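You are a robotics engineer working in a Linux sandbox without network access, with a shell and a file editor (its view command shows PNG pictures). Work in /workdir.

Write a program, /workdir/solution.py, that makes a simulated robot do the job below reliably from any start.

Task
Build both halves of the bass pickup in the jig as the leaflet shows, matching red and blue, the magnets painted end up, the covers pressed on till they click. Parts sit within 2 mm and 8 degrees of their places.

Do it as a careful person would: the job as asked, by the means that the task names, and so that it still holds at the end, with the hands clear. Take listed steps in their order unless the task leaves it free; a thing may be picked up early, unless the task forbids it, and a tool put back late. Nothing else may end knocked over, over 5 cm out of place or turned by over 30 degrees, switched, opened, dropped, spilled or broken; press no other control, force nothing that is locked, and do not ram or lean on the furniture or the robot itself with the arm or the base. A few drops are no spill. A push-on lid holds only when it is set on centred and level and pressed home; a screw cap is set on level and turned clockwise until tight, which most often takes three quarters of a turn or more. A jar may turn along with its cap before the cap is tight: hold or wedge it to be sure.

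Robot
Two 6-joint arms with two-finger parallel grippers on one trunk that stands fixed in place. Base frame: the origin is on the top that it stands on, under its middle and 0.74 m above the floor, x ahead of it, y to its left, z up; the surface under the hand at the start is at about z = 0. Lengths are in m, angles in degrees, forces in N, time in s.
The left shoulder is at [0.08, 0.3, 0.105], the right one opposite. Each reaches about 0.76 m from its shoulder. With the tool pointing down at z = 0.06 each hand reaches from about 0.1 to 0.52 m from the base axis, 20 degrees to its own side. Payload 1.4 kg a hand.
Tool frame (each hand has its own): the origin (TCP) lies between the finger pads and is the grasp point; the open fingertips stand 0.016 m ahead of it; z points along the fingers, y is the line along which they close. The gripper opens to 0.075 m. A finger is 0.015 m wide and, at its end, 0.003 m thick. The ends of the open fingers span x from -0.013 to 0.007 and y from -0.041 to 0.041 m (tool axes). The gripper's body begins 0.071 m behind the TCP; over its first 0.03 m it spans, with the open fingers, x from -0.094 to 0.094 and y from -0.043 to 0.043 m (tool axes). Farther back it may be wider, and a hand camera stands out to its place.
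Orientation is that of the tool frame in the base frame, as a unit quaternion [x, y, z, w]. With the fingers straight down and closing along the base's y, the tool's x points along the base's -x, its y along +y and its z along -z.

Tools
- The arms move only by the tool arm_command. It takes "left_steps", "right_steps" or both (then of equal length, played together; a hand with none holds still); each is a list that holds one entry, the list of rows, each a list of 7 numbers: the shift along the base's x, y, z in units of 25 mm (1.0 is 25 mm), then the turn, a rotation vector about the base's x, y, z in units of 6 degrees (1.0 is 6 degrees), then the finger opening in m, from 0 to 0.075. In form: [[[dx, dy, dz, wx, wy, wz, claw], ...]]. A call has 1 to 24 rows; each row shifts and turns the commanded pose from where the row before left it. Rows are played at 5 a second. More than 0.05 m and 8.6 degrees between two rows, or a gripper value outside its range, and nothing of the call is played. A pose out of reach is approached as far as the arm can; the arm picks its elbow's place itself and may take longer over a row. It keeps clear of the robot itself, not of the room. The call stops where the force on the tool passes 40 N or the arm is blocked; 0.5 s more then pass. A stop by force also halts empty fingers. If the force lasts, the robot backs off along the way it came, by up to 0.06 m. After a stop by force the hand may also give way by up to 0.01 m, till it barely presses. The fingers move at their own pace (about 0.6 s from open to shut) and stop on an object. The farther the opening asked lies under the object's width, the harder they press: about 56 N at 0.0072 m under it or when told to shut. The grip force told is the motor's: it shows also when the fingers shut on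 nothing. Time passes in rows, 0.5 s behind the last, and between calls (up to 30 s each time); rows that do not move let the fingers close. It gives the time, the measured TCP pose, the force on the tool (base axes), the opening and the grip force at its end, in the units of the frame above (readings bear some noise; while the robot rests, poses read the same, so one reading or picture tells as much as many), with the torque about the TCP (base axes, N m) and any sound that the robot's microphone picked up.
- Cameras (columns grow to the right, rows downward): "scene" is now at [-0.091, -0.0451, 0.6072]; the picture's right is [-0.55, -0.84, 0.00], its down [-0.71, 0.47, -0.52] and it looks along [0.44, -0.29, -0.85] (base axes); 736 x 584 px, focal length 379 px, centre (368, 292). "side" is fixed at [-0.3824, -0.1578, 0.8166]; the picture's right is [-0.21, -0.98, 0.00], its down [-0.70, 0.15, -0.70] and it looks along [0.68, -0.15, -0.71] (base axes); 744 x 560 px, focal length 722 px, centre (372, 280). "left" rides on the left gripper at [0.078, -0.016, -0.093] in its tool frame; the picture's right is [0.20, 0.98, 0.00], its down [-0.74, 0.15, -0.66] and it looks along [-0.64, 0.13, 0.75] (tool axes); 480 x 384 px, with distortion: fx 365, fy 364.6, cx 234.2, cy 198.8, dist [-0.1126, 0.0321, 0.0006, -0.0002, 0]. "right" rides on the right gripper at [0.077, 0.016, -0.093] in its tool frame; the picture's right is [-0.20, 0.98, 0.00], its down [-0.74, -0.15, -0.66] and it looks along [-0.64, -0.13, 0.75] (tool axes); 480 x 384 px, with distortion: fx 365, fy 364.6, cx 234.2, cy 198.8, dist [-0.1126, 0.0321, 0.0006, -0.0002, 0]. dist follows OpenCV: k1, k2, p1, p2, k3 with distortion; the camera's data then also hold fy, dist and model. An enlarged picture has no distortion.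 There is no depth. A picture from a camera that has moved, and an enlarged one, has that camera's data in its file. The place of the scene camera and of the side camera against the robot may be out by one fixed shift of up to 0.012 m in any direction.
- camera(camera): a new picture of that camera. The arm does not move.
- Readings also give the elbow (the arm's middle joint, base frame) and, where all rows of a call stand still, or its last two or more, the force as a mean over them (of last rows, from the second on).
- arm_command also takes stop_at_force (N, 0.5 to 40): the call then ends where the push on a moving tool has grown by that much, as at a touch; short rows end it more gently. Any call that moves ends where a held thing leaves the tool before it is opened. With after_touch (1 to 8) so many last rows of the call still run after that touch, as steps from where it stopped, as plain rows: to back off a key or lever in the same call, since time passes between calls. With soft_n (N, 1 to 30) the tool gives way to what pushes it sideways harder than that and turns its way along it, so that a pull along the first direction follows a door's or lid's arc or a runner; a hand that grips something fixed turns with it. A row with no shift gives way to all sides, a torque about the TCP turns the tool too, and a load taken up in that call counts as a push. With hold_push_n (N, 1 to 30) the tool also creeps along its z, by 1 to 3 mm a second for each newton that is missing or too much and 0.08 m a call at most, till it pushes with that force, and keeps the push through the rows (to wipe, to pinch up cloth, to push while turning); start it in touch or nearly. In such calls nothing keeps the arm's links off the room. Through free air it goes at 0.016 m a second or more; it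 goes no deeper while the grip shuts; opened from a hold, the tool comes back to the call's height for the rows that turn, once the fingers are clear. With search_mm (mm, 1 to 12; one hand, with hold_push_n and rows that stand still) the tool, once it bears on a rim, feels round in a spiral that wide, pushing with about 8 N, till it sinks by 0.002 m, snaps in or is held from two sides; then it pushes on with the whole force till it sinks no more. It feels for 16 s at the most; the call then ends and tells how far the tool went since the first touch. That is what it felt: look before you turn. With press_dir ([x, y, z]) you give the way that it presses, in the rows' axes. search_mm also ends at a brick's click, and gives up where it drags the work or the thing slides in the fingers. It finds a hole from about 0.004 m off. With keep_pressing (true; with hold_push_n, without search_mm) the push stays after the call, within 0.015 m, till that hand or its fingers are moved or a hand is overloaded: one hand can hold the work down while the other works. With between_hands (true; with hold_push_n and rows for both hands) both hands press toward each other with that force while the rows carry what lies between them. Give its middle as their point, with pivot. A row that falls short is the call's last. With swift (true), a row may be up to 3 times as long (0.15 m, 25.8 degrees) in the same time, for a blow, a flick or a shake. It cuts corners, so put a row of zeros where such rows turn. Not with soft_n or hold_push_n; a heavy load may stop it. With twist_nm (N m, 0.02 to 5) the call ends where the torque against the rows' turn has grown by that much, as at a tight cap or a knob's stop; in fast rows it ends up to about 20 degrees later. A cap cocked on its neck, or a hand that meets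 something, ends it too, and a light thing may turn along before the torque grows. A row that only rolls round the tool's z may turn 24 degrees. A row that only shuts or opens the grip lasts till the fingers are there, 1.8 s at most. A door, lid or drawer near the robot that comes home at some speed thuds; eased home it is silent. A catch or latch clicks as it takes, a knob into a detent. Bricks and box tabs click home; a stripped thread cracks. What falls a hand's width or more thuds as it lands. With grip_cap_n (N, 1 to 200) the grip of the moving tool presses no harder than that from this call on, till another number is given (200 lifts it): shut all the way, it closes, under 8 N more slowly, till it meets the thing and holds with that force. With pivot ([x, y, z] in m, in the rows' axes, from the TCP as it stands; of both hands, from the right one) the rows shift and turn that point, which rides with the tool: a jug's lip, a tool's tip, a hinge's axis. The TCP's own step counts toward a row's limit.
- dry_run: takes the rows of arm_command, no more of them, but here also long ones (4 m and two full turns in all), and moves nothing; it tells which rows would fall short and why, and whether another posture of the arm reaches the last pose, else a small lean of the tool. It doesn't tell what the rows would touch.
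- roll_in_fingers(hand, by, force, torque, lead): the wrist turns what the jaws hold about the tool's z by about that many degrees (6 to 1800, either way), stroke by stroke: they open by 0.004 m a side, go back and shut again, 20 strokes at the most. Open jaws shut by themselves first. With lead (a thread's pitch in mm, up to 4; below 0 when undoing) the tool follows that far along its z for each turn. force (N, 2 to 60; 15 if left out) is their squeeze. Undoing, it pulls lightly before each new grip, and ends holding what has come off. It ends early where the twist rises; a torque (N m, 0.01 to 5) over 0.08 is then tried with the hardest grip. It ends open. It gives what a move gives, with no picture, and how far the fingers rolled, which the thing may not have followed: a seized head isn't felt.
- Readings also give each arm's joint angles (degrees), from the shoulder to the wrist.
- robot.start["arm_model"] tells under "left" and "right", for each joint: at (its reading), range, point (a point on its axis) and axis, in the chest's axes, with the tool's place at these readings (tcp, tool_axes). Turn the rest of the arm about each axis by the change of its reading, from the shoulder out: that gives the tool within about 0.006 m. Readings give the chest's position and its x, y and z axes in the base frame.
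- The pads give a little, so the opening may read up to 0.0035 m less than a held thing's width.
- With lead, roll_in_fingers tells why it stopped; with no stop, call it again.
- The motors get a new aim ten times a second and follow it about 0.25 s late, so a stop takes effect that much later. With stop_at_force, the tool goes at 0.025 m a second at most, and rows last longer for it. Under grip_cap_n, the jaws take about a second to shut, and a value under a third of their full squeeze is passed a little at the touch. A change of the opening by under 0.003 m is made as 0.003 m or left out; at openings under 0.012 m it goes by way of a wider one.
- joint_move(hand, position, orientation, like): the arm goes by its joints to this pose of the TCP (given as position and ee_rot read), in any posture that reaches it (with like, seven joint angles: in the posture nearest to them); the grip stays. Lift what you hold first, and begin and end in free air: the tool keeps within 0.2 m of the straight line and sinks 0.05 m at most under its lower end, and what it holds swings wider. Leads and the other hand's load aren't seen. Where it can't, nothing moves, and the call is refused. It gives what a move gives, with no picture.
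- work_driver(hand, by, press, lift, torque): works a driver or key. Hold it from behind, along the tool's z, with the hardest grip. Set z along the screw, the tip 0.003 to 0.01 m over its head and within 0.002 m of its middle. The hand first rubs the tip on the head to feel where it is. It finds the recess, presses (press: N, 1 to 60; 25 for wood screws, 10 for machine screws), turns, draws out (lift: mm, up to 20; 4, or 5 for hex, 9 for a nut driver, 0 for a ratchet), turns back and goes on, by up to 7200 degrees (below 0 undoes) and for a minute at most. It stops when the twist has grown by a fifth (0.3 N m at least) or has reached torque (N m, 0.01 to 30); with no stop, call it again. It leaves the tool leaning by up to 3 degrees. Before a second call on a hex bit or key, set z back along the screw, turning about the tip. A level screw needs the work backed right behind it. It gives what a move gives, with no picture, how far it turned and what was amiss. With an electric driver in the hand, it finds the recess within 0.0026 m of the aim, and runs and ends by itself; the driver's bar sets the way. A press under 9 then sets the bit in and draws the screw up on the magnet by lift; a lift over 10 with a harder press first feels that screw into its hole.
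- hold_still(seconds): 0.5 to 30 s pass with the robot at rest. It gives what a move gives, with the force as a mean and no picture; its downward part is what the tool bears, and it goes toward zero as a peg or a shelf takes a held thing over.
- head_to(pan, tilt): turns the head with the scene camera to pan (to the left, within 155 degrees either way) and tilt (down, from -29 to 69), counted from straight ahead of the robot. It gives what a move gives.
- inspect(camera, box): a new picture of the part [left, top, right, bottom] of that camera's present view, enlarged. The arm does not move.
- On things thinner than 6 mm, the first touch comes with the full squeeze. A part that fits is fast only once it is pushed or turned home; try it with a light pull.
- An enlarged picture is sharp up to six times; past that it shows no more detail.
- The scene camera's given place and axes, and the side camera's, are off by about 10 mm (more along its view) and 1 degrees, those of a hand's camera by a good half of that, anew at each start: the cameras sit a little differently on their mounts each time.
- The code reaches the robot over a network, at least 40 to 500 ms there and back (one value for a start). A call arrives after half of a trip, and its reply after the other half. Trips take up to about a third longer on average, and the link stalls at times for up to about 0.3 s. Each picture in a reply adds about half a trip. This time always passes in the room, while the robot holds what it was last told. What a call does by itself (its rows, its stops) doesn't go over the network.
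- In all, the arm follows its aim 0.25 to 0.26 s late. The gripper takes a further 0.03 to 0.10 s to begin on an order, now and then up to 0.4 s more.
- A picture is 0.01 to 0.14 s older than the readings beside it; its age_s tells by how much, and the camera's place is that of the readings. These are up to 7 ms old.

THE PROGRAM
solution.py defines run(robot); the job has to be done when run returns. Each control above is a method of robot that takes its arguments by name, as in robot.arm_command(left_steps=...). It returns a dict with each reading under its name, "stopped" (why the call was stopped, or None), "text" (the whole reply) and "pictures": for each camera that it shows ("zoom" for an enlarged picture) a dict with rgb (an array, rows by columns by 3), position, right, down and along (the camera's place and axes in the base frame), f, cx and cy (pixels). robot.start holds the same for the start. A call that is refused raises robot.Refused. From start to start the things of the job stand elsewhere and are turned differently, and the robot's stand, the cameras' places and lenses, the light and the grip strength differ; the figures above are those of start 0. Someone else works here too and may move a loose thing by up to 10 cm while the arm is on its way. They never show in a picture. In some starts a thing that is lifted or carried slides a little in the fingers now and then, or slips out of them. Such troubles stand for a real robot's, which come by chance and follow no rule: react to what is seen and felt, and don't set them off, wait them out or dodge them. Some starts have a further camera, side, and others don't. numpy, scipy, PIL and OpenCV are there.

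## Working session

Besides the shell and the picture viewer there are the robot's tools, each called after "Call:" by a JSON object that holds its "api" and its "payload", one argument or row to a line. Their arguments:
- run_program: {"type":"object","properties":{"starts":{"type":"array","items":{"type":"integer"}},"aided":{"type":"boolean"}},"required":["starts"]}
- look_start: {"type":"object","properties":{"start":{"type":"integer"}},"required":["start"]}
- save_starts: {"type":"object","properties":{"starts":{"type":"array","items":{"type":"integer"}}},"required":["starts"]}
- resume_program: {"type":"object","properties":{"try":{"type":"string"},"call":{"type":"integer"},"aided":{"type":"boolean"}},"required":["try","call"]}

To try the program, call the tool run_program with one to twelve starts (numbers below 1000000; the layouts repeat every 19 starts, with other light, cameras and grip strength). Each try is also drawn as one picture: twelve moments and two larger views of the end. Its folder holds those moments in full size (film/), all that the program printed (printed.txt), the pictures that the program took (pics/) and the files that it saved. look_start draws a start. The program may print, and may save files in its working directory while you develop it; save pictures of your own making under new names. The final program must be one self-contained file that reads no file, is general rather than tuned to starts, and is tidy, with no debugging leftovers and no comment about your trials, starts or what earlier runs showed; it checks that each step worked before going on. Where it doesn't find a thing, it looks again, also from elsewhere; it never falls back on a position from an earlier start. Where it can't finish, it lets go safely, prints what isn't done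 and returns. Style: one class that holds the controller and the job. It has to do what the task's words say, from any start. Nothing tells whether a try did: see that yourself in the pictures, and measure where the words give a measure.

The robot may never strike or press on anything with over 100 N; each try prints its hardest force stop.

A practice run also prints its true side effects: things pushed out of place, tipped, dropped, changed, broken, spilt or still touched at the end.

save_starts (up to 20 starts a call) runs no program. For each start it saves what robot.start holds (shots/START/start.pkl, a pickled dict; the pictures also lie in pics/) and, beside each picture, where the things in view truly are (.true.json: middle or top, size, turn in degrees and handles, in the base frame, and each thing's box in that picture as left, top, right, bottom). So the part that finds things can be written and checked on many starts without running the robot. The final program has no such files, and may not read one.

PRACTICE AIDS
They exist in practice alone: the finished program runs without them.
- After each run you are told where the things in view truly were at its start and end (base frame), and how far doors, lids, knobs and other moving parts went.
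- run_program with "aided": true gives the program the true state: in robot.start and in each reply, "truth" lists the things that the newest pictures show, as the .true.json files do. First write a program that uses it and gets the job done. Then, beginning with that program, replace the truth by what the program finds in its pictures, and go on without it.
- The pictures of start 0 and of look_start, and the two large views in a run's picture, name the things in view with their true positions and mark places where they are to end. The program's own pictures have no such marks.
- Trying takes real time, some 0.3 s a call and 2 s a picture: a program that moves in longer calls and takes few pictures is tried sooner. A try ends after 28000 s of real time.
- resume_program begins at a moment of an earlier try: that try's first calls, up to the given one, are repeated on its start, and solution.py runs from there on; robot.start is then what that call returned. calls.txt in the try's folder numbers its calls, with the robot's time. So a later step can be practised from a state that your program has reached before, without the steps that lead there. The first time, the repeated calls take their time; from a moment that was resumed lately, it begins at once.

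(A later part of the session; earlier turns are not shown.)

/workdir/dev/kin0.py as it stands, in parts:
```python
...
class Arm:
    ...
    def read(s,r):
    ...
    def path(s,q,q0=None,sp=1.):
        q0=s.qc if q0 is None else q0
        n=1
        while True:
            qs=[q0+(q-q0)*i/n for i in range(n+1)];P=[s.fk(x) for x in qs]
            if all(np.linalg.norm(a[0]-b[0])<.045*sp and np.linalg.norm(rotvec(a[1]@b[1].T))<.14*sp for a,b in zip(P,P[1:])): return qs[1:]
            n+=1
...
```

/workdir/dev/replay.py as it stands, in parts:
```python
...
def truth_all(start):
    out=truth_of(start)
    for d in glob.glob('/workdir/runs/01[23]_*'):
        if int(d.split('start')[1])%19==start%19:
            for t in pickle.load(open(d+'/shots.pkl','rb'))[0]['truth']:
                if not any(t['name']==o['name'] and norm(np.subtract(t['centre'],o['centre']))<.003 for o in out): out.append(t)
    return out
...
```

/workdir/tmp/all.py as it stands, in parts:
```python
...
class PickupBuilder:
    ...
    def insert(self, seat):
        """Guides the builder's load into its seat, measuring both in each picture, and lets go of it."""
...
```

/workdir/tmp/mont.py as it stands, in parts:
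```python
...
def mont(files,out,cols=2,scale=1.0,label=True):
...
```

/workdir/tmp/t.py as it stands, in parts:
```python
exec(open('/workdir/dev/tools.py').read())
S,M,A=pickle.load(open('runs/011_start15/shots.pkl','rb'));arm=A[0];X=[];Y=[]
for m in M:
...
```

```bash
            if self.travel(plan.arm, raised(thing.pose @ inv(plan.hold), CARRY_HEIGHT), CARRY_HEIGHT):
                return plan
        raise Setback(f"there is no way to take the {thing.kind}")

    def pick(self, thing, seat):
        """Takes a loose thing and lifts it."""
        for _ in range(3):
            plan = self.hover(thing, seat)
            arm = plan.arm
            self.relocate(arm, thing, 6)
            self.note(self.look(arm), self.fingers(arm) + self.trunk)
            if self.room_at(arm, thing.pose @ inv(plan.hold), plan.opening, self.obstacles(arm, thing), 40) > 0.5:
                break
        self.shunned.append(thing.pose @ inv(plan.hold))
        self.settle(arm, raised(thing.pose @ inv(plan.hold), 15), 3)
        self.relocate(arm, thing, 2)
        self.settle(arm, thing.pose @ inv(plan.hold))
        self.set_fingers(arm, 0, grip_cap_n=GRIP)
        if not -4 < arm.gap - plan.width < 1.5:
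            raise Setback(f"the fingers missed the {thing.kind}")
        self.loose = [other for other in self.loose if other is not thing]
        arm.load, arm.hold = thing, plan.hold
        self.shunned.pop()
        self.rise(arm, CARRY_HEIGHT)
        return plan

    def let_go(self, arm):
        thing, arm.load = arm.load, None
        self.set_fingers(arm, min(arm.gap + 12, 75))
        self.rise(arm, max(30, 80 - self.tool(arm)[2, 3]))
        return thing

    def put_down(self, arm, seat):
        """Sets the load down upright where it can be taken well."""
        self.measure_hold(arm, doubt=3)
        for goal in islice(self.free_spots(arm, seat), 12):
            if self.travel(arm, raised(goal @ inv(arm.hold), CARRY_HEIGHT), CARRY_HEIGHT):
                self.measure_hold(arm, doubt=3)
                self.settle(arm, raised(goal, 5) @ inv(arm.hold), 1.5)
                self.nudge(arm, self.tool(arm), raised(self.tool(arm), -8), (0, 0.5, 9, 9), speed=0.08, free=False)
                arm.load.pose = levelled(self.tool(arm) @ arm.hold, 0)
                self.loose.append(self.let_go(arm))
                return
        raise Setback(f"there is no room to set the {arm.load.kind} down")

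    def fetch(self, seat):
        """Gets a part for the seat into the builder's hand, held so that it can go in."""
        def wanted(thing):
            return (thing.kind, thing.colour) == (seat.kind, seat.colour)

        def bother(thing):
            return norm(thing.pose[:2, 3] - seat_pose(seat, self.jig)[:2, 3]) + 2000 * max(0, 1.45 - thing.trust)

        for _ in range(6):
            if not any(map(wanted, self.loose)):
                self.search(wanted)
            thing = min(filter(wanted, self.loose), key=bother)
            riders = [other for other in self.loose if other.kind == "magnet" and floor_under(other.pose[:3, 3], [thing])]
            plan = self.pick(riders[0], None) if riders else self.pick(thing, seat)
            if plan.direct:
                return
            self.put_down(plan.arm, None if riders else seat)
        raise Setback(f"the {seat.kind} could not be taken in a way that fits the jig")

    def insert(self, seat):
        """Guides the builder's load into its seat, measuring both in each picture, and lets go of it."""
        arm, load, depth = self.builder, self.builder.load, ENTRY_DEPTHS[seat.kind]
        goal, jig = self.approach(seat, arm.hold, self.tall_obstacles(arm)), self.jig
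        if goal is None or not self.travel(arm, raised(goal, max(depth + 18, CARRY_HEIGHT - goal[2, 3])) @ inv(arm.hold)):
            raise Setback(f"the {seat.kind} can't be brought to the jig as it is held")

        def measure(first=False):
            nonlocal goal, jig
            view = self.look(arm, apply(jig, (*NESTS[seat.half], 28)), 130 if first else 110)
            self.measure_hold(arm, None if first else view, 3 if first else 1)
            jig = self.measure_jig(arm, view, jig, load, first)
            if seat.base is not None:
                self.measure_seated(view, jig, seat.base, self.fingers(arm) + [body_of(load)])
            goal = turned_like(seat.kind, seat_pose(seat, jig), load.pose)
            return coordinates(inv(goal) @ load.pose)

        measure(first=True)
        release = 5.0 if seat.kind == "magnet" else 0.0
        for _ in range(4):
            for _ in range(3):
                self.straight(arm, raised(goal, depth + 3) @ inv(arm.hold), 0.3)
                miss = measure()
                if abs(miss[2] - depth - 3) < 1.5 and np.abs(miss[3:]).max() < DEG:
                    break
            for _ in range(8):
                if not self.nudge(arm, load.pose, raised(goal, depth), (np.inf, 0.25, 0.25, 0.25)):
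                    break
                measure()
            self.nudge(arm, load.pose, raised(goal, depth - 3.5), (0, np.inf, np.inf, np.inf), speed=0.06, free=False)
            miss = measure()
            if miss[2] < depth - 1 or norm(miss[:2]) < 1.2:
                self.straight(arm, raised(goal, release or -3) @ inv(arm.hold), 0.15, free=False)
                miss = measure()
                if miss[2] < SEATED[seat.kind] and norm(miss[:2]) < 2 and norm(miss[3:5]) < 3 * DEG:
                    self.let_go(arm)
                    return
        raise Setback(f"the {seat.kind} would not go in")

    def check_seat(self, seat):
        """Looks whether a part sits in the seat, and if so counts it as built."""
        arm, part = self.builder, make_thing(seat.kind, seat.colour, seat_pose(seat, self.jig))
        view = self.look(arm, apply(self.jig, (*NESTS[seat.half], 28)), 110)
        jig = self.measure_jig(arm, view, self.jig, part, True)
        part.pose = seat_pose(seat, np.eye(4))
        if self.measure_seated(view, jig, part, self.fingers(arm)) < 0.5:
            raise Setback(f"the {seat.kind} does not sit in its place")
        self.built.append(part)
        return part

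    def press(self, seat):
        """Presses on a cover's top with both fingertips until it clicks."""
        arm, hold = self.builder, inv(pose(1, 0, SIZES["cover"][2] + FINGERTIP) @ DOWN)
        goal = turned_like("cover", seat_pose(seat, self.jig), self.tool(arm) @ hold)
        arm.opening = 16.0
        self.settle(arm, raised(goal, 14) @ inv(hold), 2)
        view = self.look(arm, goal[:3, 3], 110)
        jig = self.measure_jig(arm, view, self.jig, make_thing("cover", None, raised(goal, 1)), True)
        goal = turned_like("cover", seat_pose(seat, jig), goal)
        self.settle(arm, raised(goal, 6) @ inv(hold))
        self.nudge(arm, self.tool(arm), goal @ inv(hold), 0.5, speed=0.08, free=False)
        rest, heard = arm.command, False
        lead = -jacobian(arm, links(arm, arm.angles), goal[:3, 3])[2] / STIFFNESS
        forces = np.arange(2, 48, 2.0)
        for stage in forces[:20].reshape(-1, 2):
            heard = "click" in self.play(arm, [rest + lead * force for force in stage[[0, 1, 1, 1]]])["text"]
            if heard or arm.force[2] > 31:
                break
        self.play(arm, [rest + lead * force for force in np.linspace(stage[1], 0, 6)])
        self.rise(arm, 30)
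        if not heard:
            raise Setback("the cover did not click")

    def recover(self):
        """Brings both arms back to a known state, empty or with the load lifted."""
        for arm in self.arms:
            self.regain(arm)
            if arm.load is not None and arm.gap < 3:
                arm.load = None
            if arm.load is None and arm.opening == 0:
                self.set_fingers(arm, min(arm.gap + 12, 75))
            if self.tool(arm)[2, 3] < 75:
                self.rise(arm, 85 - self.tool(arm)[2, 3])

    def install(self, kind, colour, half, base, offset):
        """Puts one part into its seat, at that offset from the base part or the jig."""
        seat = SimpleNamespace(kind=kind, colour=colour, half=half, base=base, offset=offset)
        for attempt in range(4):
            try:
                if attempt:
                    self.recover()
                    for arm in self.arms:
                        if arm.load is not None:
                            self.put_down(arm, seat)
                    self.loose = []
                self.fetch(seat)
                self.insert(seat)
                if kind == "cover":
                    self.press(seat)
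                return self.check_seat(seat)
            except Setback as setback:
                print(f"Setback: {setback}")
        raise Failure("too many setbacks")

    def build(self):
        """The leaflet's steps, in its order."""
        self.search(lambda thing: True)
        self.builder = min(self.arms, key=lambda arm: norm(arm.points[0, :2] - self.jig[:2, 3]))
        self.engage(self.builder)
        plates = {half: self.install("plate", None, half, None, pose(*NESTS[half], JIG_TOP)) for half in NESTS}
        coils = {half: self.install("coil", half, half, plates[half], pose(z=PLATE_FLOOR)) for half in NESTS}
        for half in NESTS:
            for x in HOLES:
                self.install("magnet", half, half, coils[half], pose(x))
        for half in NESTS:
            self.install("cover", None, half, coils[half], pose(z=SIZES["plate"][2] - PLATE_FLOOR))
        self.park(self.builder)
E
python3 - <<'E'
s=open('/workdir/src/a_geometry.py').read().replace("from types import","import heapq\nfrom itertools import islice\nfrom types import");open('/workdir/src/a_geometry.py','w').write(s)
s=open('/workdir/src/m_motion.py').read().replace('class PickupBuilder:','''class Failure(Exception):
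    """A step can't be done."""


class PickupBuilder:''');open('/workdir/src/m_motion.py','w').write(s)
s=open('/workdir/src/f_grasp.py').read().replace('CARRY_HEIGHT =','SEATED = {"plate": 1.5, "coil": 1.8, "magnet": 9.0, "cover": 5.5}            # how high over its seat it may be let go\nGRIP = 30.0\nCARRY_HEIGHT =');open('/workdir/src/f_grasp.py','w').write(s)
s=open('/workdir/src/d_arm.py').read().replace('BASE_PLAY =','STIFFNESS = np.array([80, 80, 80, 10, 10, 10]) * 1000.0             # N mm a radian\nBASE_PLAY =',1);open('/workdir/src/d_arm.py','w').write(s)
E
cat > dev/hooks.py <<'E'


import pickle, time, traceback, sys
np.set_printoptions(precision=1,suppress=True,linewidth=200)
U=np.array([1,1,1,1/DEG,1/DEG,1/DEG])
_fit_edges,_fit_around=fit_edges,fit_around
DEV=SimpleNamespace(depth=0,shares=[],me=None)
def _rec(view,model,f,blockers,guess):
    DEV.shares.append(f.share)
    if hasattr(view,'shot'):
        eye=view.pose[:3,3];P=apply(f.pose,model(apply(inv(f.pose),eye))[:,:3])
        view.shot['fits'].append(dict(pose=f.pose,guess=guess,share=f.share,px=project(view,apply(inv(view.pose),P[~hidden(P,blockers,eye)])).astype(np.float32)))
def fit_edges(view,model,guess,spread,reaches,blockers=(),anchor=None):
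    f=_fit_edges(view,model,guess,spread,reaches,blockers,anchor)
    if not DEV.depth: _rec(view,model,f,blockers,guess)
    return f
def fit_around(view,model,guess,spread,reaches,blockers=(),*a,**k):
    DEV.depth+=1;f=_fit_around(view,model,guess,spread,reaches,blockers,*a,**k);DEV.depth-=1
    _rec(view,model,f,blockers,guess);return f
class Spy:
    def __init__(s,r): s.r=r;s.start=r.start;s.Refused=r.Refused;s.n=0;s.t=0;s.truth=None
    def __getattr__(s,name):
        def call(**k):
            s.n+=1;r=getattr(s.r,name)(**k);s.t=r.get('t',s.t)
            if r.get('pictures') and 'truth' in r: s.truth=r['truth']['things'] if isinstance(r['truth'],dict) else r['truth']
            if name in('arm_command','joint_move','hold_still'):
                for l in r['text'].split('\n'):
                    if not l.startswith(('t:','left_','right_','chest','head pan','left joints allow','right joints allow')): DEV.me.log('TEXT',l[:300])
            if name=='dry_run' and 'fall short' in r['text']: DEV.me.log('DRY',r['text'][:160].replace('\n','|'))
            return r
        return call
class Dev(PickupBuilder):
    def __init__(s,robot):
        DEV.me=s;s.shots=[];s.states={};super().__init__(Spy(robot))
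    def log(s,*a): print('%d/%.0f'%(s.robot.n,s.robot.t),*a)
    def tr(s,kind,p):
        L=[t for t in s.robot.truth or [] if t['name'].endswith(kind)]
        if not L: return ''
        t=min(L,key=lambda t:norm(np.array(t['centre'])*1000-p));return 'true %s %s %s'%([round(x*1000) for x in (*t['centre'][:2],t['foot_top_z'][0])],t['yaw'],t['tilt'])
    def look(s,arm,point=None,span=None):
        v=super().look(arm,point,span);tags=[f.name for f in traceback.extract_stack()[-6:-1] if f.name not in('look_at',)]
        v.shot=dict(n=s.robot.n,t=s.robot.t,tag=' '.join(dict.fromkeys(tags[-3:])),cam=v.pose,tool=s.tool(arm),gap=arm.gap,fits=[],truth=s.robot.truth,fingers=s.fingers(arm),load=arm.load and (arm.load.kind,arm.load.colour));s.shots.append(v.shot);return v
    def search(s,w):
        s.log('SEARCH');super().search(w);s.log(' found',' '.join('%s%s(%.0f,%.0f,%.0f|%.1f)'%((t.colour or '_')[0],t.kind[:3],*t.pose[:3,3],t.trust) for t in s.loose))
    def sight_jig(s,arm):
        super().sight_jig(arm);s.log(' cal',arm.name,'%.2f'%DEV.shares[-1],arm.offset/DEG,coordinates(s.jig)*U,arm.mount[:3,3])
    def hover(s,thing,seat):
        p=super().hover(thing,seat);G=inv(p.hold)@DOWN;s.log(' hover',thing.kind,thing.pose[:3,3],p.arm.name,'direct' if p.direct else 'RELAY','tilt %.0f'%(lean(thing.pose@G)/DEG),'open',p.opening,'cost %.0f'%p.cost,'q',(p.arm.angles/DEG).round());return p
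    def relocate(s,arm,thing,doubt):
        T=thing.pose
        try: super().relocate(arm,thing,doubt)
        finally: s.log('  reloc %.2f'%DEV.shares[-1],coordinates(inv(T)@s.shots[-1]['fits'][-1]['pose'])*U,'z %.1f'%thing.pose[2,3],s.tr(thing.kind,T[:3,3]))
    def measure_hold(s,arm,view=None,*a,**k):
        H=arm.hold
        try: super().measure_hold(arm,view,*a,**k)
        finally:
            s.hs=DEV.shares[-1]
            if view is None: s.log('  hold %.2f'%s.hs,np.r_[arm.hold[:3,3]-H[:3,3],coordinates(arm.hold@inv(H))[3:]/DEG],'gap %.1f'%arm.gap)
    def measure_jig(s,arm,view,jig,new,thorough=False):
        J=super().measure_jig(arm,view,jig,new,thorough)
        if arm.load is not None:
            g=turned_like(new.kind,seat_pose(s.seat,J),new.pose);s.log('   m %.2f %.2f'%(s.hs,DEV.shares[-1]),coordinates(inv(g)@new.pose)*U,'F',arm.force,s.tr(new.kind,new.pose[:3,3]+[0,0,8]))
        return J
    def insert(s,seat):
        s.seat=seat;return super().insert(seat)
    def check_seat(s,seat,*a):
        p=None
        try: p=super().check_seat(seat,*a);return p
        finally: s.log('  CHECK %.2f %.2f'%tuple(DEV.shares[-2:]),p and coordinates(inv(seat_pose(seat,np.eye(4)))@p.pose)*U,s.tr(seat.kind,seat_pose(seat,s.jig)[:3,3]))
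    def put_down(s,arm,seat):
        super().put_down(arm,seat);s.log(' put down',s.loose[-1].pose[:3,3])
    def play(s,arm,c,**k):
        r=super().play(arm,c,**k)
        if sys._getframe(1).f_code.co_name=='press': s.log('   press F',arm.force,s.tool(arm)[:3,3],'lean %.1f'%(lean(s.tool(arm)@DOWN)/DEG),'lead',(arm.command-arm.motors)/DEG)
        return r
    def install(s,kind,colour,half,*a):
        s.log('INSTALL',kind,half);return super().install(kind,colour,half,*a)
def run(robot):
    e=Dev(robot);t=time.time()
    try: getattr(e,'work',e.build)()
    except Exception: print(traceback.format_exc())
    e.log('END built',len(e.built),'real %.0f cpu %.0f'%(time.time()-t,time.process_time()))
    pickle.dump(e.shots,open('shots.pkl','wb'));print(' '*3000)
E
cat > dev/mk.sh <<'E'
cd /workdir && cat src/[a-y]_*.py dev/hooks.py > solution.py && python3 -c "import solution" && wc -l solution.py
E
sh dev/mk.sh
cat > dev/test_plan.py <<'E'
exec(open('/workdir/dev/tools.py').read());exec(open('/workdir/dev/replay.py').read());import time
done=set()
for d in sorted(glob.glob('runs/01[23]_*'))[::-1]:
    s=int(d.split('start')[1])
    if s%19 in done or (len(sys.argv)>1 and str(s%19) not in sys.argv): continue
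    done.add(s%19)
    b=PickupBuilder(SimpleNamespace(start=pickle.load(open(f'shots/{s%19}/start.pkl','rb'))))
    c=f'tmp/world{s}.pkl'
    if not os.path.exists(c):
        v=get_overview(d) if '013' in d else get_tiles(d);J=spot_jig(v,jig_edges);b.jig=levelled(J,0);v.pose=b.jig@inv(J)@v.pose;b.leaflet=spot_leaflet(v);b.note(v,b.trunk)
        TR=truth_all(s);E=np.median([min((np.array(x['centre'][:2])*1000-t.pose[:2,3] for x in TR),key=norm) for t in b.loose],0);S=pose(*E)
        for t in b.loose: t.pose=S@t.pose
        pickle.dump((S@b.jig,S@b.leaflet,b.loose,b.tabletop),open(c,'wb'))
    b.jig,b.leaflet,b.loose,b.tabletop=pickle.load(open(c,'rb'))
    b.builder=min(b.arms,key=lambda arm:norm(arm.points[0,:2]-b.jig[:2,3]));out=[];t0=time.time()
    for t in sorted(b.loose,key=lambda t:(['plate','coil','magnet','cover','holder'].index(t.kind),t.colour!='red')):
        if t.kind=='holder': continue
        seat=SimpleNamespace(kind=t.kind,colour=t.colour,base=None,offset=pose(*NESTS[t.colour or 'blue'],21))
        p=next(b.plans(t,seat,b.arms),None)
        if p is None: out.append('NONE %s %s'%(t.kind,t.pose[:2,3].round()));continue
        T=t.pose@inv(p.hold);room=b.room_at(p.arm,T,p.opening,b.obstacles(p.arm,t));b.loose=[o for o in b.loose if o is not t];arm=p.arm;x=''
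        arm.load,arm.hold,arm.gap,arm.opening=t,p.hold,p.width,0;arm.angles=posture_for(arm,raised(T,52))
        g=b.approach(seat,p.hold,b.tall_obstacles(arm)) if p.direct else next(b.free_spots(arm,seat),None)
        if g is None: x='NOSPOT'
        else:
            q=posture_for(arm,levelled(g,54)@inv(p.hold));r=next(b.routes(arm,q),None)
            x='NOROUTE' if r is None else '' if len(r)==len(level_path(arm,arm.angles,q)) else 'via%.0f'%max(tool_pose(arm,a)[2,3] for a in r)
            if not p.direct: x+='->%d,%d'%tuple(g[:2,3])
        arm.load=None
        if p.cost>0 or x or room<8: out.append('%s%s(%.0f,%.0f t%.0f r%.0f%s)'%('' if arm is b.builder else 'H:',t.kind[:3],*t.pose[:2,3],lean(T@DOWN)/DEG,room,x and ' '+x))
    print(s%19,'%.0fs'%(time.time()-t0),' '.join(out),flush=True)
E
timeout 550 python3 dev/test_plan.py
```

```text
1430 solution.pyTraceback (most recent call last):
  File "/workdir/dev/test_plan.py", line 23, in <module>
    g=b.approach(seat,p.hold,b.tall_obstacles(arm)) if p.direct else next(b.free_spots(arm,seat),None)
                                                                     ~~~~^^^^^^^^^^^^^^^^^^^^^^^^^^^^^
  File "/workdir/tmp/all.py", line 1096, in free_spots
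    + 3 * np.maximum(outside(table, places[:, :2]) + 25, 0))
                     ~~~~~~~^^^^^^^^^^^^^^^^^^^^^^
  File "/workdir/tmp/all.py", line 77, in outside
    return (points @ body[:, :3].T + body[:, 3]).max(axis=-1)
            ~~~~~~~^~~~~~~~~~~~~~~
ValueError: matmul: Input operand 1 has a mismatch in its core dimension 0, with gufunc signature (n?,k),(k,m?)->(n?,m?) (size 3 is different from 2)
```

```bash
cd /workdir && sed -i 's/return (points @ body\[:, :3\].T + body\[:, 3\]).max(axis=-1)/return (points @ body[:, :-1].T + body[:, -1]).max(axis=-1)/' src/a_geometry.py && timeout 550 python3 dev/test_plan.py
```

```text
16 13s pla(734,-309 t50 r23 via90->300,40) pla(309,138 t18 r13) coi(516,-257 t10 r12) mag(152,-44 t0 r5) mag(490,-405 t0 r5) mag(301,-216 t0 r7) mag(663,-216 t41 r13 ->460,-280) mag(569,-212 t18 r15) cov(427,-33 t10 r14)
15 8s pla(430,-4 t10 r10) H:pla(359,-230 t0 r17 ->160,-20) coi(116,58 t10 r16) coi(113,-128 t10 r15) mag(246,-177 t18 r3) cov(423,-84 t18 r14)
13 12s H:pla(259,152 t0 r12 ->200,80) pla(605,-302 t41 r17 ->400,-220) mag(181,240 t27 r19 ->200,40) mag(351,-284 t0 r5)
12 10s pla(62,126 t0 r17 ->80,120) pla(533,333 t10 r11) coi(551,194 t18 r16) coi(38,-131 t0 r10 ->100,-100) mag(339,390 t0 r5) mag(201,12 t0 r5) mag(84,-21 t0 r7) cov(394,13 t10 r11)
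9 10s mag(428,374 t0 r5) mag(566,346 t18 r16) mag(107,187 t0 r5)
8 10s coi(520,162 t10 r11) coi(-44,100 t10 r16 via130) mag(154,232 t0 r5) mag(245,138 t0 r3) cov(591,233 t27 r23 ->340,420)
4 12s pla(624,249 t27 r19 ->340,280) coi(521,173 t0 r7) mag(373,212 t0 r5) mag(396,237 t0 r5) mag(232,-90 t0 r5) mag(200,-100 t0 r5) mag(-56,58 t10 r2 via130)
2 10s coi(412,-231 t10 r8) coi(522,-530 t18 r15 ->360,-420) mag(421,-363 t0 r5) mag(547,-423 t18 r16) mag(597,-484 t35 r27 ->360,-420) cov(485,-286 t10 r16)
1 12s pla(217,124 t10 r12) coi(722,-222 t50 r11 ->340,-320) mag(470,-390 t0 r5) mag(501,-401 t0 r5) mag(600,-346 t27 r22 ->360,-320) cov(547,-275 t10 r8)
0 11s pla(424,-49 t10 r16) mag(102,-69 t0 r5) mag(620,-278 t27 r20 ->360,-340) mag(560,-421 t18 r15) cov(568,-181 t18 r14)
```

Call:
{"api": "run_program", "payload": {
  "starts": [66,72,73],
  "aided": true
}}

```text
start 66: the program ran to its end; ended at 93 s after 72 calls; force stops 0; side effects: pu blue1 is still touched; picture: runs/014_start66/film.png
truly, at the start (base frame, m): base plate middle [0.343, 0.091, 0.004], turned 150.0 degrees; red coil middle [0.474, 0.229, 0.007], turned 39.0 degrees; red magnet middle [0.499, 0.319, 0.009], turned -69.0 degrees; red magnet middle [0.566, 0.345, 0.009], turned 80.0 degrees; red magnet middle [0.429, 0.373, 0.015], turned -136.0 degrees; red magnet middle [0.257, 0.387, 0.009], turned -151.0 degrees; base plate middle [0.236, 0.059, 0.004], turned -127.0 degrees; blue coil middle [0.437, 0.138, 0.007], turned -160.0 degrees; blue magnet middle [0.23, 0.239, 0.009], turned -154.0 degrees; blue magnet middle [0.239, 0.053, 0.012], turned 98.0 degrees; blue magnet middle [0.108, 0.188, 0.015], turned -119.0 degrees; blue magnet middle [0.05, 0.085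, 0.009], turned 170.0 degrees; pickup cover middle [0.293, 0.486, 0.006], turned -147.0 degrees; pickup cover middle [0.263, -0.013, 0.006], turned -175.0 degrees; magnet holder middle [0.441, 0.385, 0.006], turned -136.0 degrees; pickup leaflet middle [0.554, 0.029, 0.133], turned -132.0 degrees
truly, at the end (base frame, m): base plate middle [0.361, 0.239, 0.024], turned -136.0 degrees; red coil middle [0.474, 0.229, 0.007], turned 39.0 degrees; red magnet middle [0.499, 0.319, 0.009], turned -69.0 degrees; red magnet middle [0.566, 0.345, 0.009], turned 80.0 degrees; red magnet middle [0.429, 0.373, 0.015], turned -136.0 degrees; red magnet middle [0.257, 0.387, 0.009], turned -151.0 degrees; base plate middle [0.236, 0.059, 0.004], turned -127.0 degrees; blue coil middle [0.437, 0.138, 0.007], turned -160.0 degrees; blue magnet middle [0.23, 0.239, 0.009], turned -154.0 degrees; blue magnet middle [0.239, 0.052, 0.063], turned 99.0 degrees; blue magnet middle [0.108, 0.188, 0.015], turned -119.0 degrees; blue magnet middle [0.05, 0.085, 0.009], turned 170.0 degrees; pickup cover middle [0.293, 0.486, 0.006], turned -147.0 degrees; pickup cover middle [0.263, -0.013, 0.006], turned -175.0 degrees; magnet holder middle [0.116, 0.203, 0.006], turned -119.0 degrees; pickup leaflet middle [0.554, 0.029, 0.133], turned -132.0 degrees

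start 72: the program ran to its end; ended at 3 s after 1 calls; force stops 0; side effects: none; picture: runs/014_start72/film.png
truly, at the start (base frame, m): base plate middle [0.43, -0.002, 0.004], turned 179.0 degrees; red coil middle [0.116, 0.055, 0.007], turned -173.0 degrees; red magnet middle [0.339, 0.431, 0.009], turned 79.0 degrees; red magnet middle [0.315, 0.345, 0.009], turned 68.0 degrees; red magnet middle [0.171, 0.275, 0.009], turned 54.0 degrees; red magnet middle [0.422, 0.094, 0.009], turned -175.0 degrees; base plate middle [0.366, -0.229, 0.004], turned -54.0 degrees; blue coil middle [0.116, -0.13, 0.007], turned 60.0 degrees; blue magnet middle [0.358, 0.029, 0.009], turned 124.0 degrees; blue magnet middle [0.164, -0.09, 0.009], turned -49.0 degrees; blue magnet middle [0.249, -0.177, 0.015], turned -95.0 degrees; blue magnet middle [0.175, -0.126, 0.009], turned 157.0 degrees; pickup cover middle [0.33, 0.231, 0.006], turned -65.0 degrees; pickup cover middle [0.424, -0.081, 0.006], turned 135.0 degrees; magnet holder middle [0.242, 0.295, 0.006], turned -90.0 degrees; magnet holder middle [0.25, -0.16, 0.006], turned -95.0 degrees
truly, at the end (base frame, m): base plate middle [0.43, -0.002, 0.004], turned 179.0 degrees; red coil middle [0.116, 0.055, 0.007], turned -173.0 degrees; red magnet middle [0.339, 0.431, 0.009], turned 79.0 degrees; red magnet middle [0.315, 0.345, 0.009], turned 68.0 degrees; red magnet middle [0.171, 0.275, 0.009], turned 54.0 degrees; red magnet middle [0.422, 0.094, 0.009], turned -175.0 degrees; base plate middle [0.366, -0.229, 0.004], turned -54.0 degrees; blue coil middle [0.116, -0.13, 0.007], turned 60.0 degrees; blue magnet middle [0.358, 0.029, 0.009], turned 124.0 degrees; blue magnet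 middle [0.164, -0.09, 0.009], turned -49.0 degrees; blue magnet middle [0.249, -0.177, 0.015], turned -95.0 degrees; blue magnet middle [0.175, -0.126, 0.009], turned 157.0 degrees; pickup cover middle [0.33, 0.231, 0.006], turned -65.0 degrees; pickup cover middle [0.424, -0.081, 0.006], turned 135.0 degrees; magnet holder middle [0.25, -0.16, 0.006], turned -95.0 degrees; pickup leaflet middle [0.599, -0.02, 0.133], turned -94.0 degrees

start 73: the program ran to its end; ended at 132 s after 121 calls; force stops 0; side effects: pu base blue is still touched; picture: runs/014_start73/film.png
truly, at the start (base frame, m): base plate middle [0.316, 0.138, 0.004], turned -165.0 degrees; red coil middle [0.25, -0.301, 0.007], turned -31.0 degrees; red magnet middle [0.173, 0.021, 0.009], turned -121.0 degrees; red magnet middle [0.154, -0.042, 0.015], turned -49.0 degrees; red magnet middle [0.258, -0.05, 0.009], turned 27.0 degrees; red magnet middle [0.364, -0.08, 0.009], turned 93.0 degrees; base plate middle [0.735, -0.313, 0.004], turned -12.0 degrees; blue coil middle [0.517, -0.258, 0.007], turned 54.0 degrees; blue magnet middle [0.301, -0.215, 0.009], turned -149.0 degrees; blue magnet middle [0.568, -0.213, 0.009], turned -178.0 degrees; blue magnet middle [0.489, -0.406, 0.015], turned -37.0 degrees; blue magnet middle [0.662, -0.219, 0.009], turned 58.0 degrees; pickup cover middle [0.426, -0.034, 0.006], turned 5.0 degrees; pickup cover middle [0.338, -0.367, 0.006], turned -97.0 degrees; magnet holder middle [0.476, -0.396, 0.006], turned -37.0 degrees; magnet holder middle [0.165, -0.055, 0.006], turned -49.0 degrees
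truly, at the end (base frame, m): base plate middle [0.324, -0.131, 0.022], turned 135.0 degrees; red coil middle [0.25, -0.301, 0.007], turned -31.0 degrees; red magnet middle [0.173, 0.021, 0.009], turned -121.0 degrees; red magnet middle [0.154, -0.042, 0.015], turned -49.0 degrees; red magnet middle [0.258, -0.05, 0.009], turned 27.0 degrees; red magnet middle [0.364, -0.08, 0.009], turned 93.0 degrees; base plate middle [0.726, -0.313, 0.037], turned -12.0 degrees; blue coil middle [0.517, -0.258, 0.007], turned 54.0 degrees; blue magnet middle [0.301, -0.215, 0.009], turned -149.0 degrees; blue magnet middle [0.568, -0.213, 0.009], turned -178.0 degrees; blue magnet middle [0.489, -0.406, 0.015], turned -37.0 degrees; blue magnet middle [0.662, -0.219, 0.009], turned 58.0 degrees; pickup cover middle [0.426, -0.034, 0.006], turned 5.0 degrees; pickup cover middle [0.338, -0.367, 0.006], turned -97.0 degrees; magnet holder middle [0.476, -0.396, 0.006], turned -37.0 degrees; pickup leaflet middle [0.601, 0.018, 0.133], turned -46.0 degrees
```

```bash
cd /workdir && for d in runs/014_*; do echo $d; grep -v "^ *$" $d/printed.txt | grep -E "INSTALL|Setback|END|TEXT|DRY|Error|Failure|cal" | cut -c1-170 | head -40; done
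```

```text
runs/014_start66
24/28  cal left 0.62 [0. 0. 0. 0. 0. 0.] [ 346.1  203.5    0.     0.     0.  -136.5] [  86.6  -17.8 -106. ]
28/34  cal left 1.00 [ 0.   0.1  0.1  0.6  4.3 -0.3] [ 323.6  220.6    0.     0.     0.  -132.7] [  86.5  -18.1 -106.1]
31/39  cal left 0.99 [-0.   0.1  0.1  0.1  4.3 -2.9] [ 326.1  223.3    0.     0.     0.  -135.2] [  86.5  -18.1 -106.1]
31/39 INSTALL plate red
61/76 INSTALL plate blue
Traceback (most recent call last):
ValueError: matmul: Input operand 1 has a mismatch in its core dimension 0, with gufunc signature (n?,k),(k,m?)->(n?,m?) (size 3 is different from 2)
72/93 END built 1 real 138 cpu 14
runs/014_start72
1/3 TEXT left hand out of reach, approached as far as the arm can: row 14 (row 14: the arm can't take that pose from this posture; short by 0.017 m and 3.0 degrees)
Traceback (most recent call last):
<run_path>.Setback: the left arm fell short of its goal
1/3 END built 0 real 3 cpu 0
runs/014_start73
24/24  cal right 0.99 [-0.  -0.1 -0.2 -2.6 -0.8  0.1] [ 363.8 -166.8    0.     0.     0.   -44.8] [ 72.7  15.6 -96.7]
27/29  cal right 1.00 [-0.  -0.  -0.3 -2.9 -0.7 -0.3] [ 365.8 -167.     0.     0.     0.   -44.3] [ 72.7  15.6 -96.7]
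27/29 INSTALL plate red
74/79 INSTALL plate blue
Setback: there is no way to take the plate
Setback: the right arm fell short of its goal
Traceback (most recent call last):
ValueError: matmul: Input operand 1 has a mismatch in its core dimension 0, with gufunc signature (n?,k),(k,m?)->(n?,m?) (size 3 is different from 2)
121/132 END built 1 real 214 cpu 21
```

```bash
cd /workdir && grep -v "^ *$" runs/014_start66/printed.txt | cut -c1-170 | sed -n '6,26p'; grep -B8 ValueError runs/014_start66/printed.txt | head -4; grep -v "^ *$" runs/014_start73/printed.txt | cut -c1-170 | sed -n '5,36p'
cat > dev/view.py <<'E'
import sys,pickle,glob,cv2,numpy as np
sys.path.insert(0,'/workdir/tmp');from mont import mont
# usage: view.py scale cols run:n1,n2 ...
sc=float(sys.argv[1]);ims=[]
for a in sys.argv[3:]:
    r,ns=a.split(':');d=glob.glob('/workdir/runs/'+r.replace('_','_start'))[0];S={s['n']:s for s in pickle.load(open(d+'/shots.pkl','rb'))}
    for n in ns.split(','):
        raw=n.endswith('r');n=int(n.rstrip('r'));im=cv2.imread(glob.glob(f'{d}/pics/{n:03d}_*.png')[0]);im=cv2.resize(im,None,fx=sc,fy=sc,interpolation=cv2.INTER_AREA if sc<1 else cv2.INTER_CUBIC);s=S.get(n,dict(fits=[],tag=''))
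        for k,f in enumerate([] if raw else s['fits']):
            for u in f['px']: cv2.circle(im,tuple(int(x) for x in np.clip(((u+.5)*sc-.5)*16,-1e6,1e6)),12,[(0,255,0),(255,255,0),(255,0,255),(0,255,255)][k%4],-1,cv2.LINE_AA,4)
        cv2.putText(im,'%s:%d %s %s'%(r,n,s['tag'].split(' ')[-1],' '.join('%.2f'%f['share'] for f in s['fits'][:4])),(3,12),0,.4,(0,255,255),1);ims.append(im)
mont(ims,'/workdir/tmp/a.png',int(sys.argv[2]))
E
```

```text
31/39 INSTALL plate red
33/42  hover plate [345.1 102.1   0. ] left direct tilt 0 open 52 cost 0 q [34. 27. 83. 70. 90.  4.]
34/42   reloc 0.90 [-2.1  0.7 -0.1  0.1 -1.1  0.5] z -0.1 true [343, 91, 0] 150.0 0
37/46   reloc 0.88 [-1.6 -0.6 -1.9 -0.1 -1.7 -0. ] z -2.0 true [343, 91, 0] 150.0 0
44/58   hold 0.89 [-1.   0.8  1.3 -0.4  2.9 -0.5] gap 29.2
44/58    m 0.89 0.96 [-2.9  0.9 30.6 -1.1 -3.   0.5] F [ 1.6  0.  -1. ] true [364, 240, 52] -135.0 0
46/60    m 0.89 0.97 [ 0.8 -0.1  4.4 -0.6  0.2  0.2] F [0.7 0.1 0. ] true [360, 238, 24] -136.0 3
48/62    m 0.98 0.83 [-0.  -0.8  6.4 -0.2  1.6 -0.4] F [-1.1 -0.4 -1.6] true [361, 239, 26] -136.0 3
50/64    m 0.95 0.86 [-0.1  0.1  5.8 -0.   0.1  0. ] F [-1.6  0.3  0.3] true [362, 239, 26] -136.0 2
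52/66    m 0.96 0.86 [-0.3  0.2  5.9  0.1  0.1  0. ] F [-0.8 -1.2 -1.1] true [362, 239, 26] -136.0 2
54/68    m 0.95 0.84 [-0.4  0.2  5.9  0.1  0.1  0. ] F [-0.7 -0.3 -0.5] true [362, 239, 26] -136.0 2
56/70    m 0.96 0.91 [ 0.3 -0.8  0.7 -0.5 -0.6 -0.1] F [-0.8  0.6  1.5] true [361, 239, 22] -136.0 0
58/72    m 0.95 0.93 [ 0.3 -0.7  1.  -0.  -0.3  0. ] F [ 1.2 -0.2  3.5] true [361, 239, 22] -136.0 1
61/76   CHECK 0.86 0.73 [0. 0. 0. 0. 0. 0.] true [361, 239, 18] -136.0 4
61/76 INSTALL plate blue
64/83  hover magnet [239.8  64.4   3. ] left RELAY tilt 0 open 30 cost 0 q [53. 16. 96. 68. 89. -5.]
65/83   reloc 0.93 [ 2.2 -5.1  2.1 -0.7  1.  -0. ] z 5.1 true [239, 53, 3] 98.0 0
68/86   reloc 0.95 [-0.5  0.3  0.4 -0.6  0.9 -0. ] z 5.5 true [239, 53, 3] 98.0 0
72/93   hold 0.74 [-0.9 -0.2 -0.  -0.5  0.1 -0. ] gap 6.5
Traceback (most recent call last):
  File "solution.py", line 1427, in run
    for goal in islice(self.free_spots(arm, seat), 12):
                ~~~~~~^^^^^^^^^^^^^^^^^^^^^^^^^^^^^^^^
  File "solution.py", line 1096, in free_spots
    + 3 * np.maximum(outside(table, places[:, :2]) + 25, 0))
27/29 INSTALL plate red
29/33  hover plate [323.5 141.6   0. ] right direct tilt 18 open 52 cost 11 q [ 60.  59.  26.  81. 102.  43.]
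30/33   reloc 0.76 [ 1.1  1.3  2.9 -0.3  0.8 -0.3] z 2.9 true [316, 138, 0] -165.0 0
35/40   reloc 0.86 [-0.8 -0.7  0.1  0.5  1.3 -0.2] z 3.0 true [316, 138, 0] -165.0 0
45/55   hold 0.83 [-1.1 -0.3  2.1 -0.6  1.1  1. ] gap 29.1
45/55    m 0.83 0.89 [ 1.8 -0.4 36.1  1.6  1.2 -0.4] F [0.2 0.4 0.5] true [325, -132, 55] 135.0 2
47/57    m 0.83 0.90 [ 0.3 -0.9  5.2 -0.4  0.4 -0.2] F [ 1.   0.  -0.5] true [323, -131, 24] 135.0 1
49/59    m 0.83 0.88 [-0.2  0.4  9.2  0.4 -0.1  0. ] F [2.  0.3 0. ] true [323, -130, 28] 135.0 1
51/60    m 0.83 0.88 [-0.8 -0.   5.4 -0.3  0.1 -0. ] F [-1.  -0.9 -0.4] true [323, -130, 25] 135.0 1
53/62    m 0.85 0.89 [ 1.  -0.2  5.6 -0.3 -0.4 -0. ] F [-0.2 -0.5  0.3] true [324, -131, 24] 135.0 2
55/64    m 0.83 0.88 [-0.6  0.6  5.4 -0.1  0.1 -0. ] F [-0.8  0.  -1. ] true [323, -130, 25] 135.0 1
57/65    m 0.84 0.86 [-0.5  0.7  5.5 -0.1  0.1 -0. ] F [-1.1 -0.9 -0.3] true [324, -130, 25] 135.0 1
59/66    m 0.83 0.85 [-0.4  0.7  5.5 -0.1  0.1 -0. ] F [-1.8  0.3 -0.1] true [324, -130, 25] 135.0 1
61/68    m 0.83 0.88 [ 0.6  0.7  5.6 -0.  -0.3 -0. ] F [-0.2 -0.4 -0.6] true [324, -130, 25] 135.0 1
63/69    m 0.83 0.81 [ 0.3  0.8  5.5 -0.1 -0.2 -0. ] F [-0.8 -0.4 -0.1] true [324, -130, 25] 135.0 1
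65/70    m 0.83 0.81 [ 0.3  0.8  5.6 -0.  -0.1 -0. ] F [ 0.3 -0.2  0.4] true [324, -130, 25] 135.0 1
67/72    m 0.83 0.83 [ 0.3  0.5  5.6 -0.1 -0.1 -0. ] F [ 0.1 -0.6 -0.8] true [324, -130, 25] 135.0 1
69/73    m 0.99 0.88 [ 1.1 -0.2  2.7 -0.4 -1.6  0.3] F [-0.4 -1.8  0.4] true [323, -131, 21] 135.0 1
71/75    m 0.88 0.88 [ 1.3 -0.6 -1.5 -0.3 -0.4  0.1] F [0.7 1.1 5.3] true [323, -131, 18] 135.0 1
74/79   CHECK 0.79 0.87 [-0.4  0.1  0.   0.   0.  -0. ] true [324, -131, 18] 135.0 0
74/79 INSTALL plate blue
76/84  hover plate [ 751.3 -302.9    0. ] right RELAY tilt 50 open 52 cost 49 q [  2.  65.  27.  37. 100.   8.]
77/84   reloc 0.68 [-13.5   6.7  -2.6  -0.1   0.2  -0. ] z -2.6 true [735, -313, 0] -12.0 0
Setback: there is no way to take the plate
82/89 SEARCH
102/96  found _hol(174,-54,0|1.6) _hol(492,-393,0|1.5) _cov(439,-30,0|1.7) _cov(352,-365,0|1.7) rcoi(264,-301,0|1.6) bcoi(529,-253,0|1.8) _pla(747,-304,0|1.7) rmag(164,-4
105/113  hover plate [ 747.2 -303.9    0. ] right RELAY tilt 50 open 52 cost 49 q [  2.  61.  36.  33. 100.   8.]
106/113   reloc 0.83 [-3.6  4.6  3.3 -0.   0.  -0.4] z 3.3 true [735, -313, 0] -12.0 0
110/118   reloc 0.88 [ 0.5 -0.3 -0.7  0.1  0.8  0.4] z 2.5 true [735, -313, 0] -12.0 0
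Setback: the right arm fell short of its goal
121/132   hold 1.00 [-1.5 -0.4  0.8  0.3 -0.9  0.2] gap 29.4
Traceback (most recent call last):
```

```bash
cd /workdir && python3 dev/view.py 1.3 3 014_66:37,44,54,58,61 014_73:63
```

```text
Traceback (most recent call last):
  File "/workdir/dev/view.py", line 8, in <module>
    raw=n.endswith('r');n=int(n.rstrip('r'));im=cv2.imread(glob.glob(f'{d}/pics/{n:03d}_*.png')[0]);im=cv2.resize(im,None,fx=sc,fy=sc,interpolation=cv2.INTER_AREA if sc<1 else cv2.INTER_CUBIC);s=S.get(n,dict(fits=[],tag=''))
                                                           ~~~~~~~~~~~~~~~~~~~~~~~~~~~~~~~~~~~~^^^
IndexError: list index out of range
```

View /workdir/tmp/a.png

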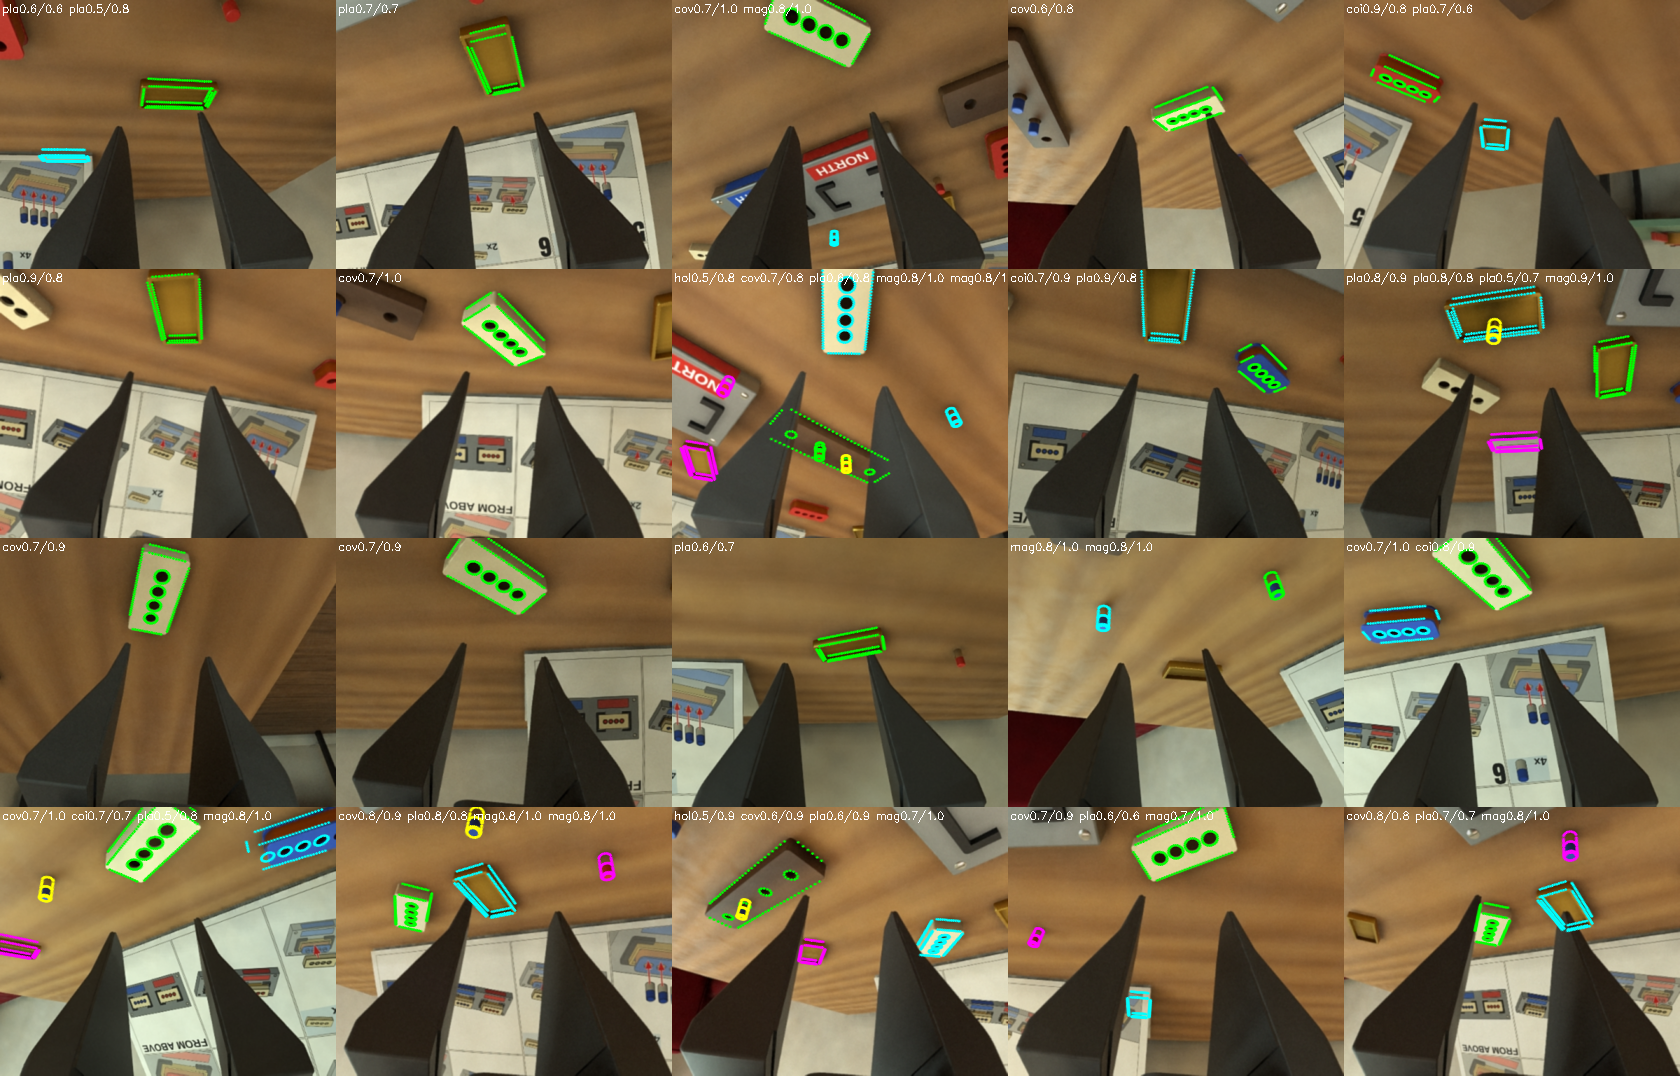

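```bash
cd /workdir && rm tmp/a.png; ls runs/014_start66/pics/*.png | tail -17 | xargs -n1 basename | tr '\n' ' '; tail -1 runs/014_start66/calls.txt; grep -c dry runs/014_start66/calls.txt
python3 - <<'E'
s=open('dev/view.py').read()
s=s.replace("sc=float","import os\nif os.path.exists('/workdir/tmp/a.png'): os.remove('/workdir/tmp/a.png')\nsys.path.insert(0,'/workdir/dev');from shots import load\nsc=float")
s=s.replace("d=glob.glob('/workdir/runs/'+r.replace('_','_start'))[0];S={s['n']:s for s in pickle.load(open(d+'/shots.pkl','rb'))}","S=load(r)")
s=s.replace("im=cv2.imread(glob.glob(f'{d}/pics/{n:03d}_*.png')[0])","im=cv2.imread(S[n]['file'])")
open('dev/view.py','w').write(s)
open('dev/shots.py','w').write('''import glob,pickle,json,cv2
def load(r):
    d='/workdir/runs/'+r.replace('_','_start');S=pickle.load(open(d+'/shots.pkl','rb'))
    F=[f for f in sorted(glob.glob(d+'/pics/*.png'),key=lambda f:int(f.split('/')[-1].split('_')[0])) if '/000_' not in f and json.load(open(f[:-4]+'.json'))['position'][2]<.5]
    assert len(F)==len(S),(len(F),len(S))
    for s,f in zip(S,F): s['file']=f
    return {s['n']:s for s in S}
def pic(s):
    p=json.load(open(s['file'][:-4]+'.json'));p['rgb']=cv2.imread(s['file'])[:,:,::-1].copy();return p
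''')
E
python3 dev/view.py 1.1 3 014_66:37,44,54,58,61 014_73:63
```

```text
039_zoom.png 040_left.png 043_zoom.png 050_zoom.png 051_zoom.png 054_zoom.png 056_zoom.png 059_zoom.png 061_zoom.png 063_zoom.png 066_zoom.png 068_zoom.png 072_zoom.png 077_zoom.png 078_left.png 080_zoom.png 085_zoom.png 72 92.9 s inspect
6
```

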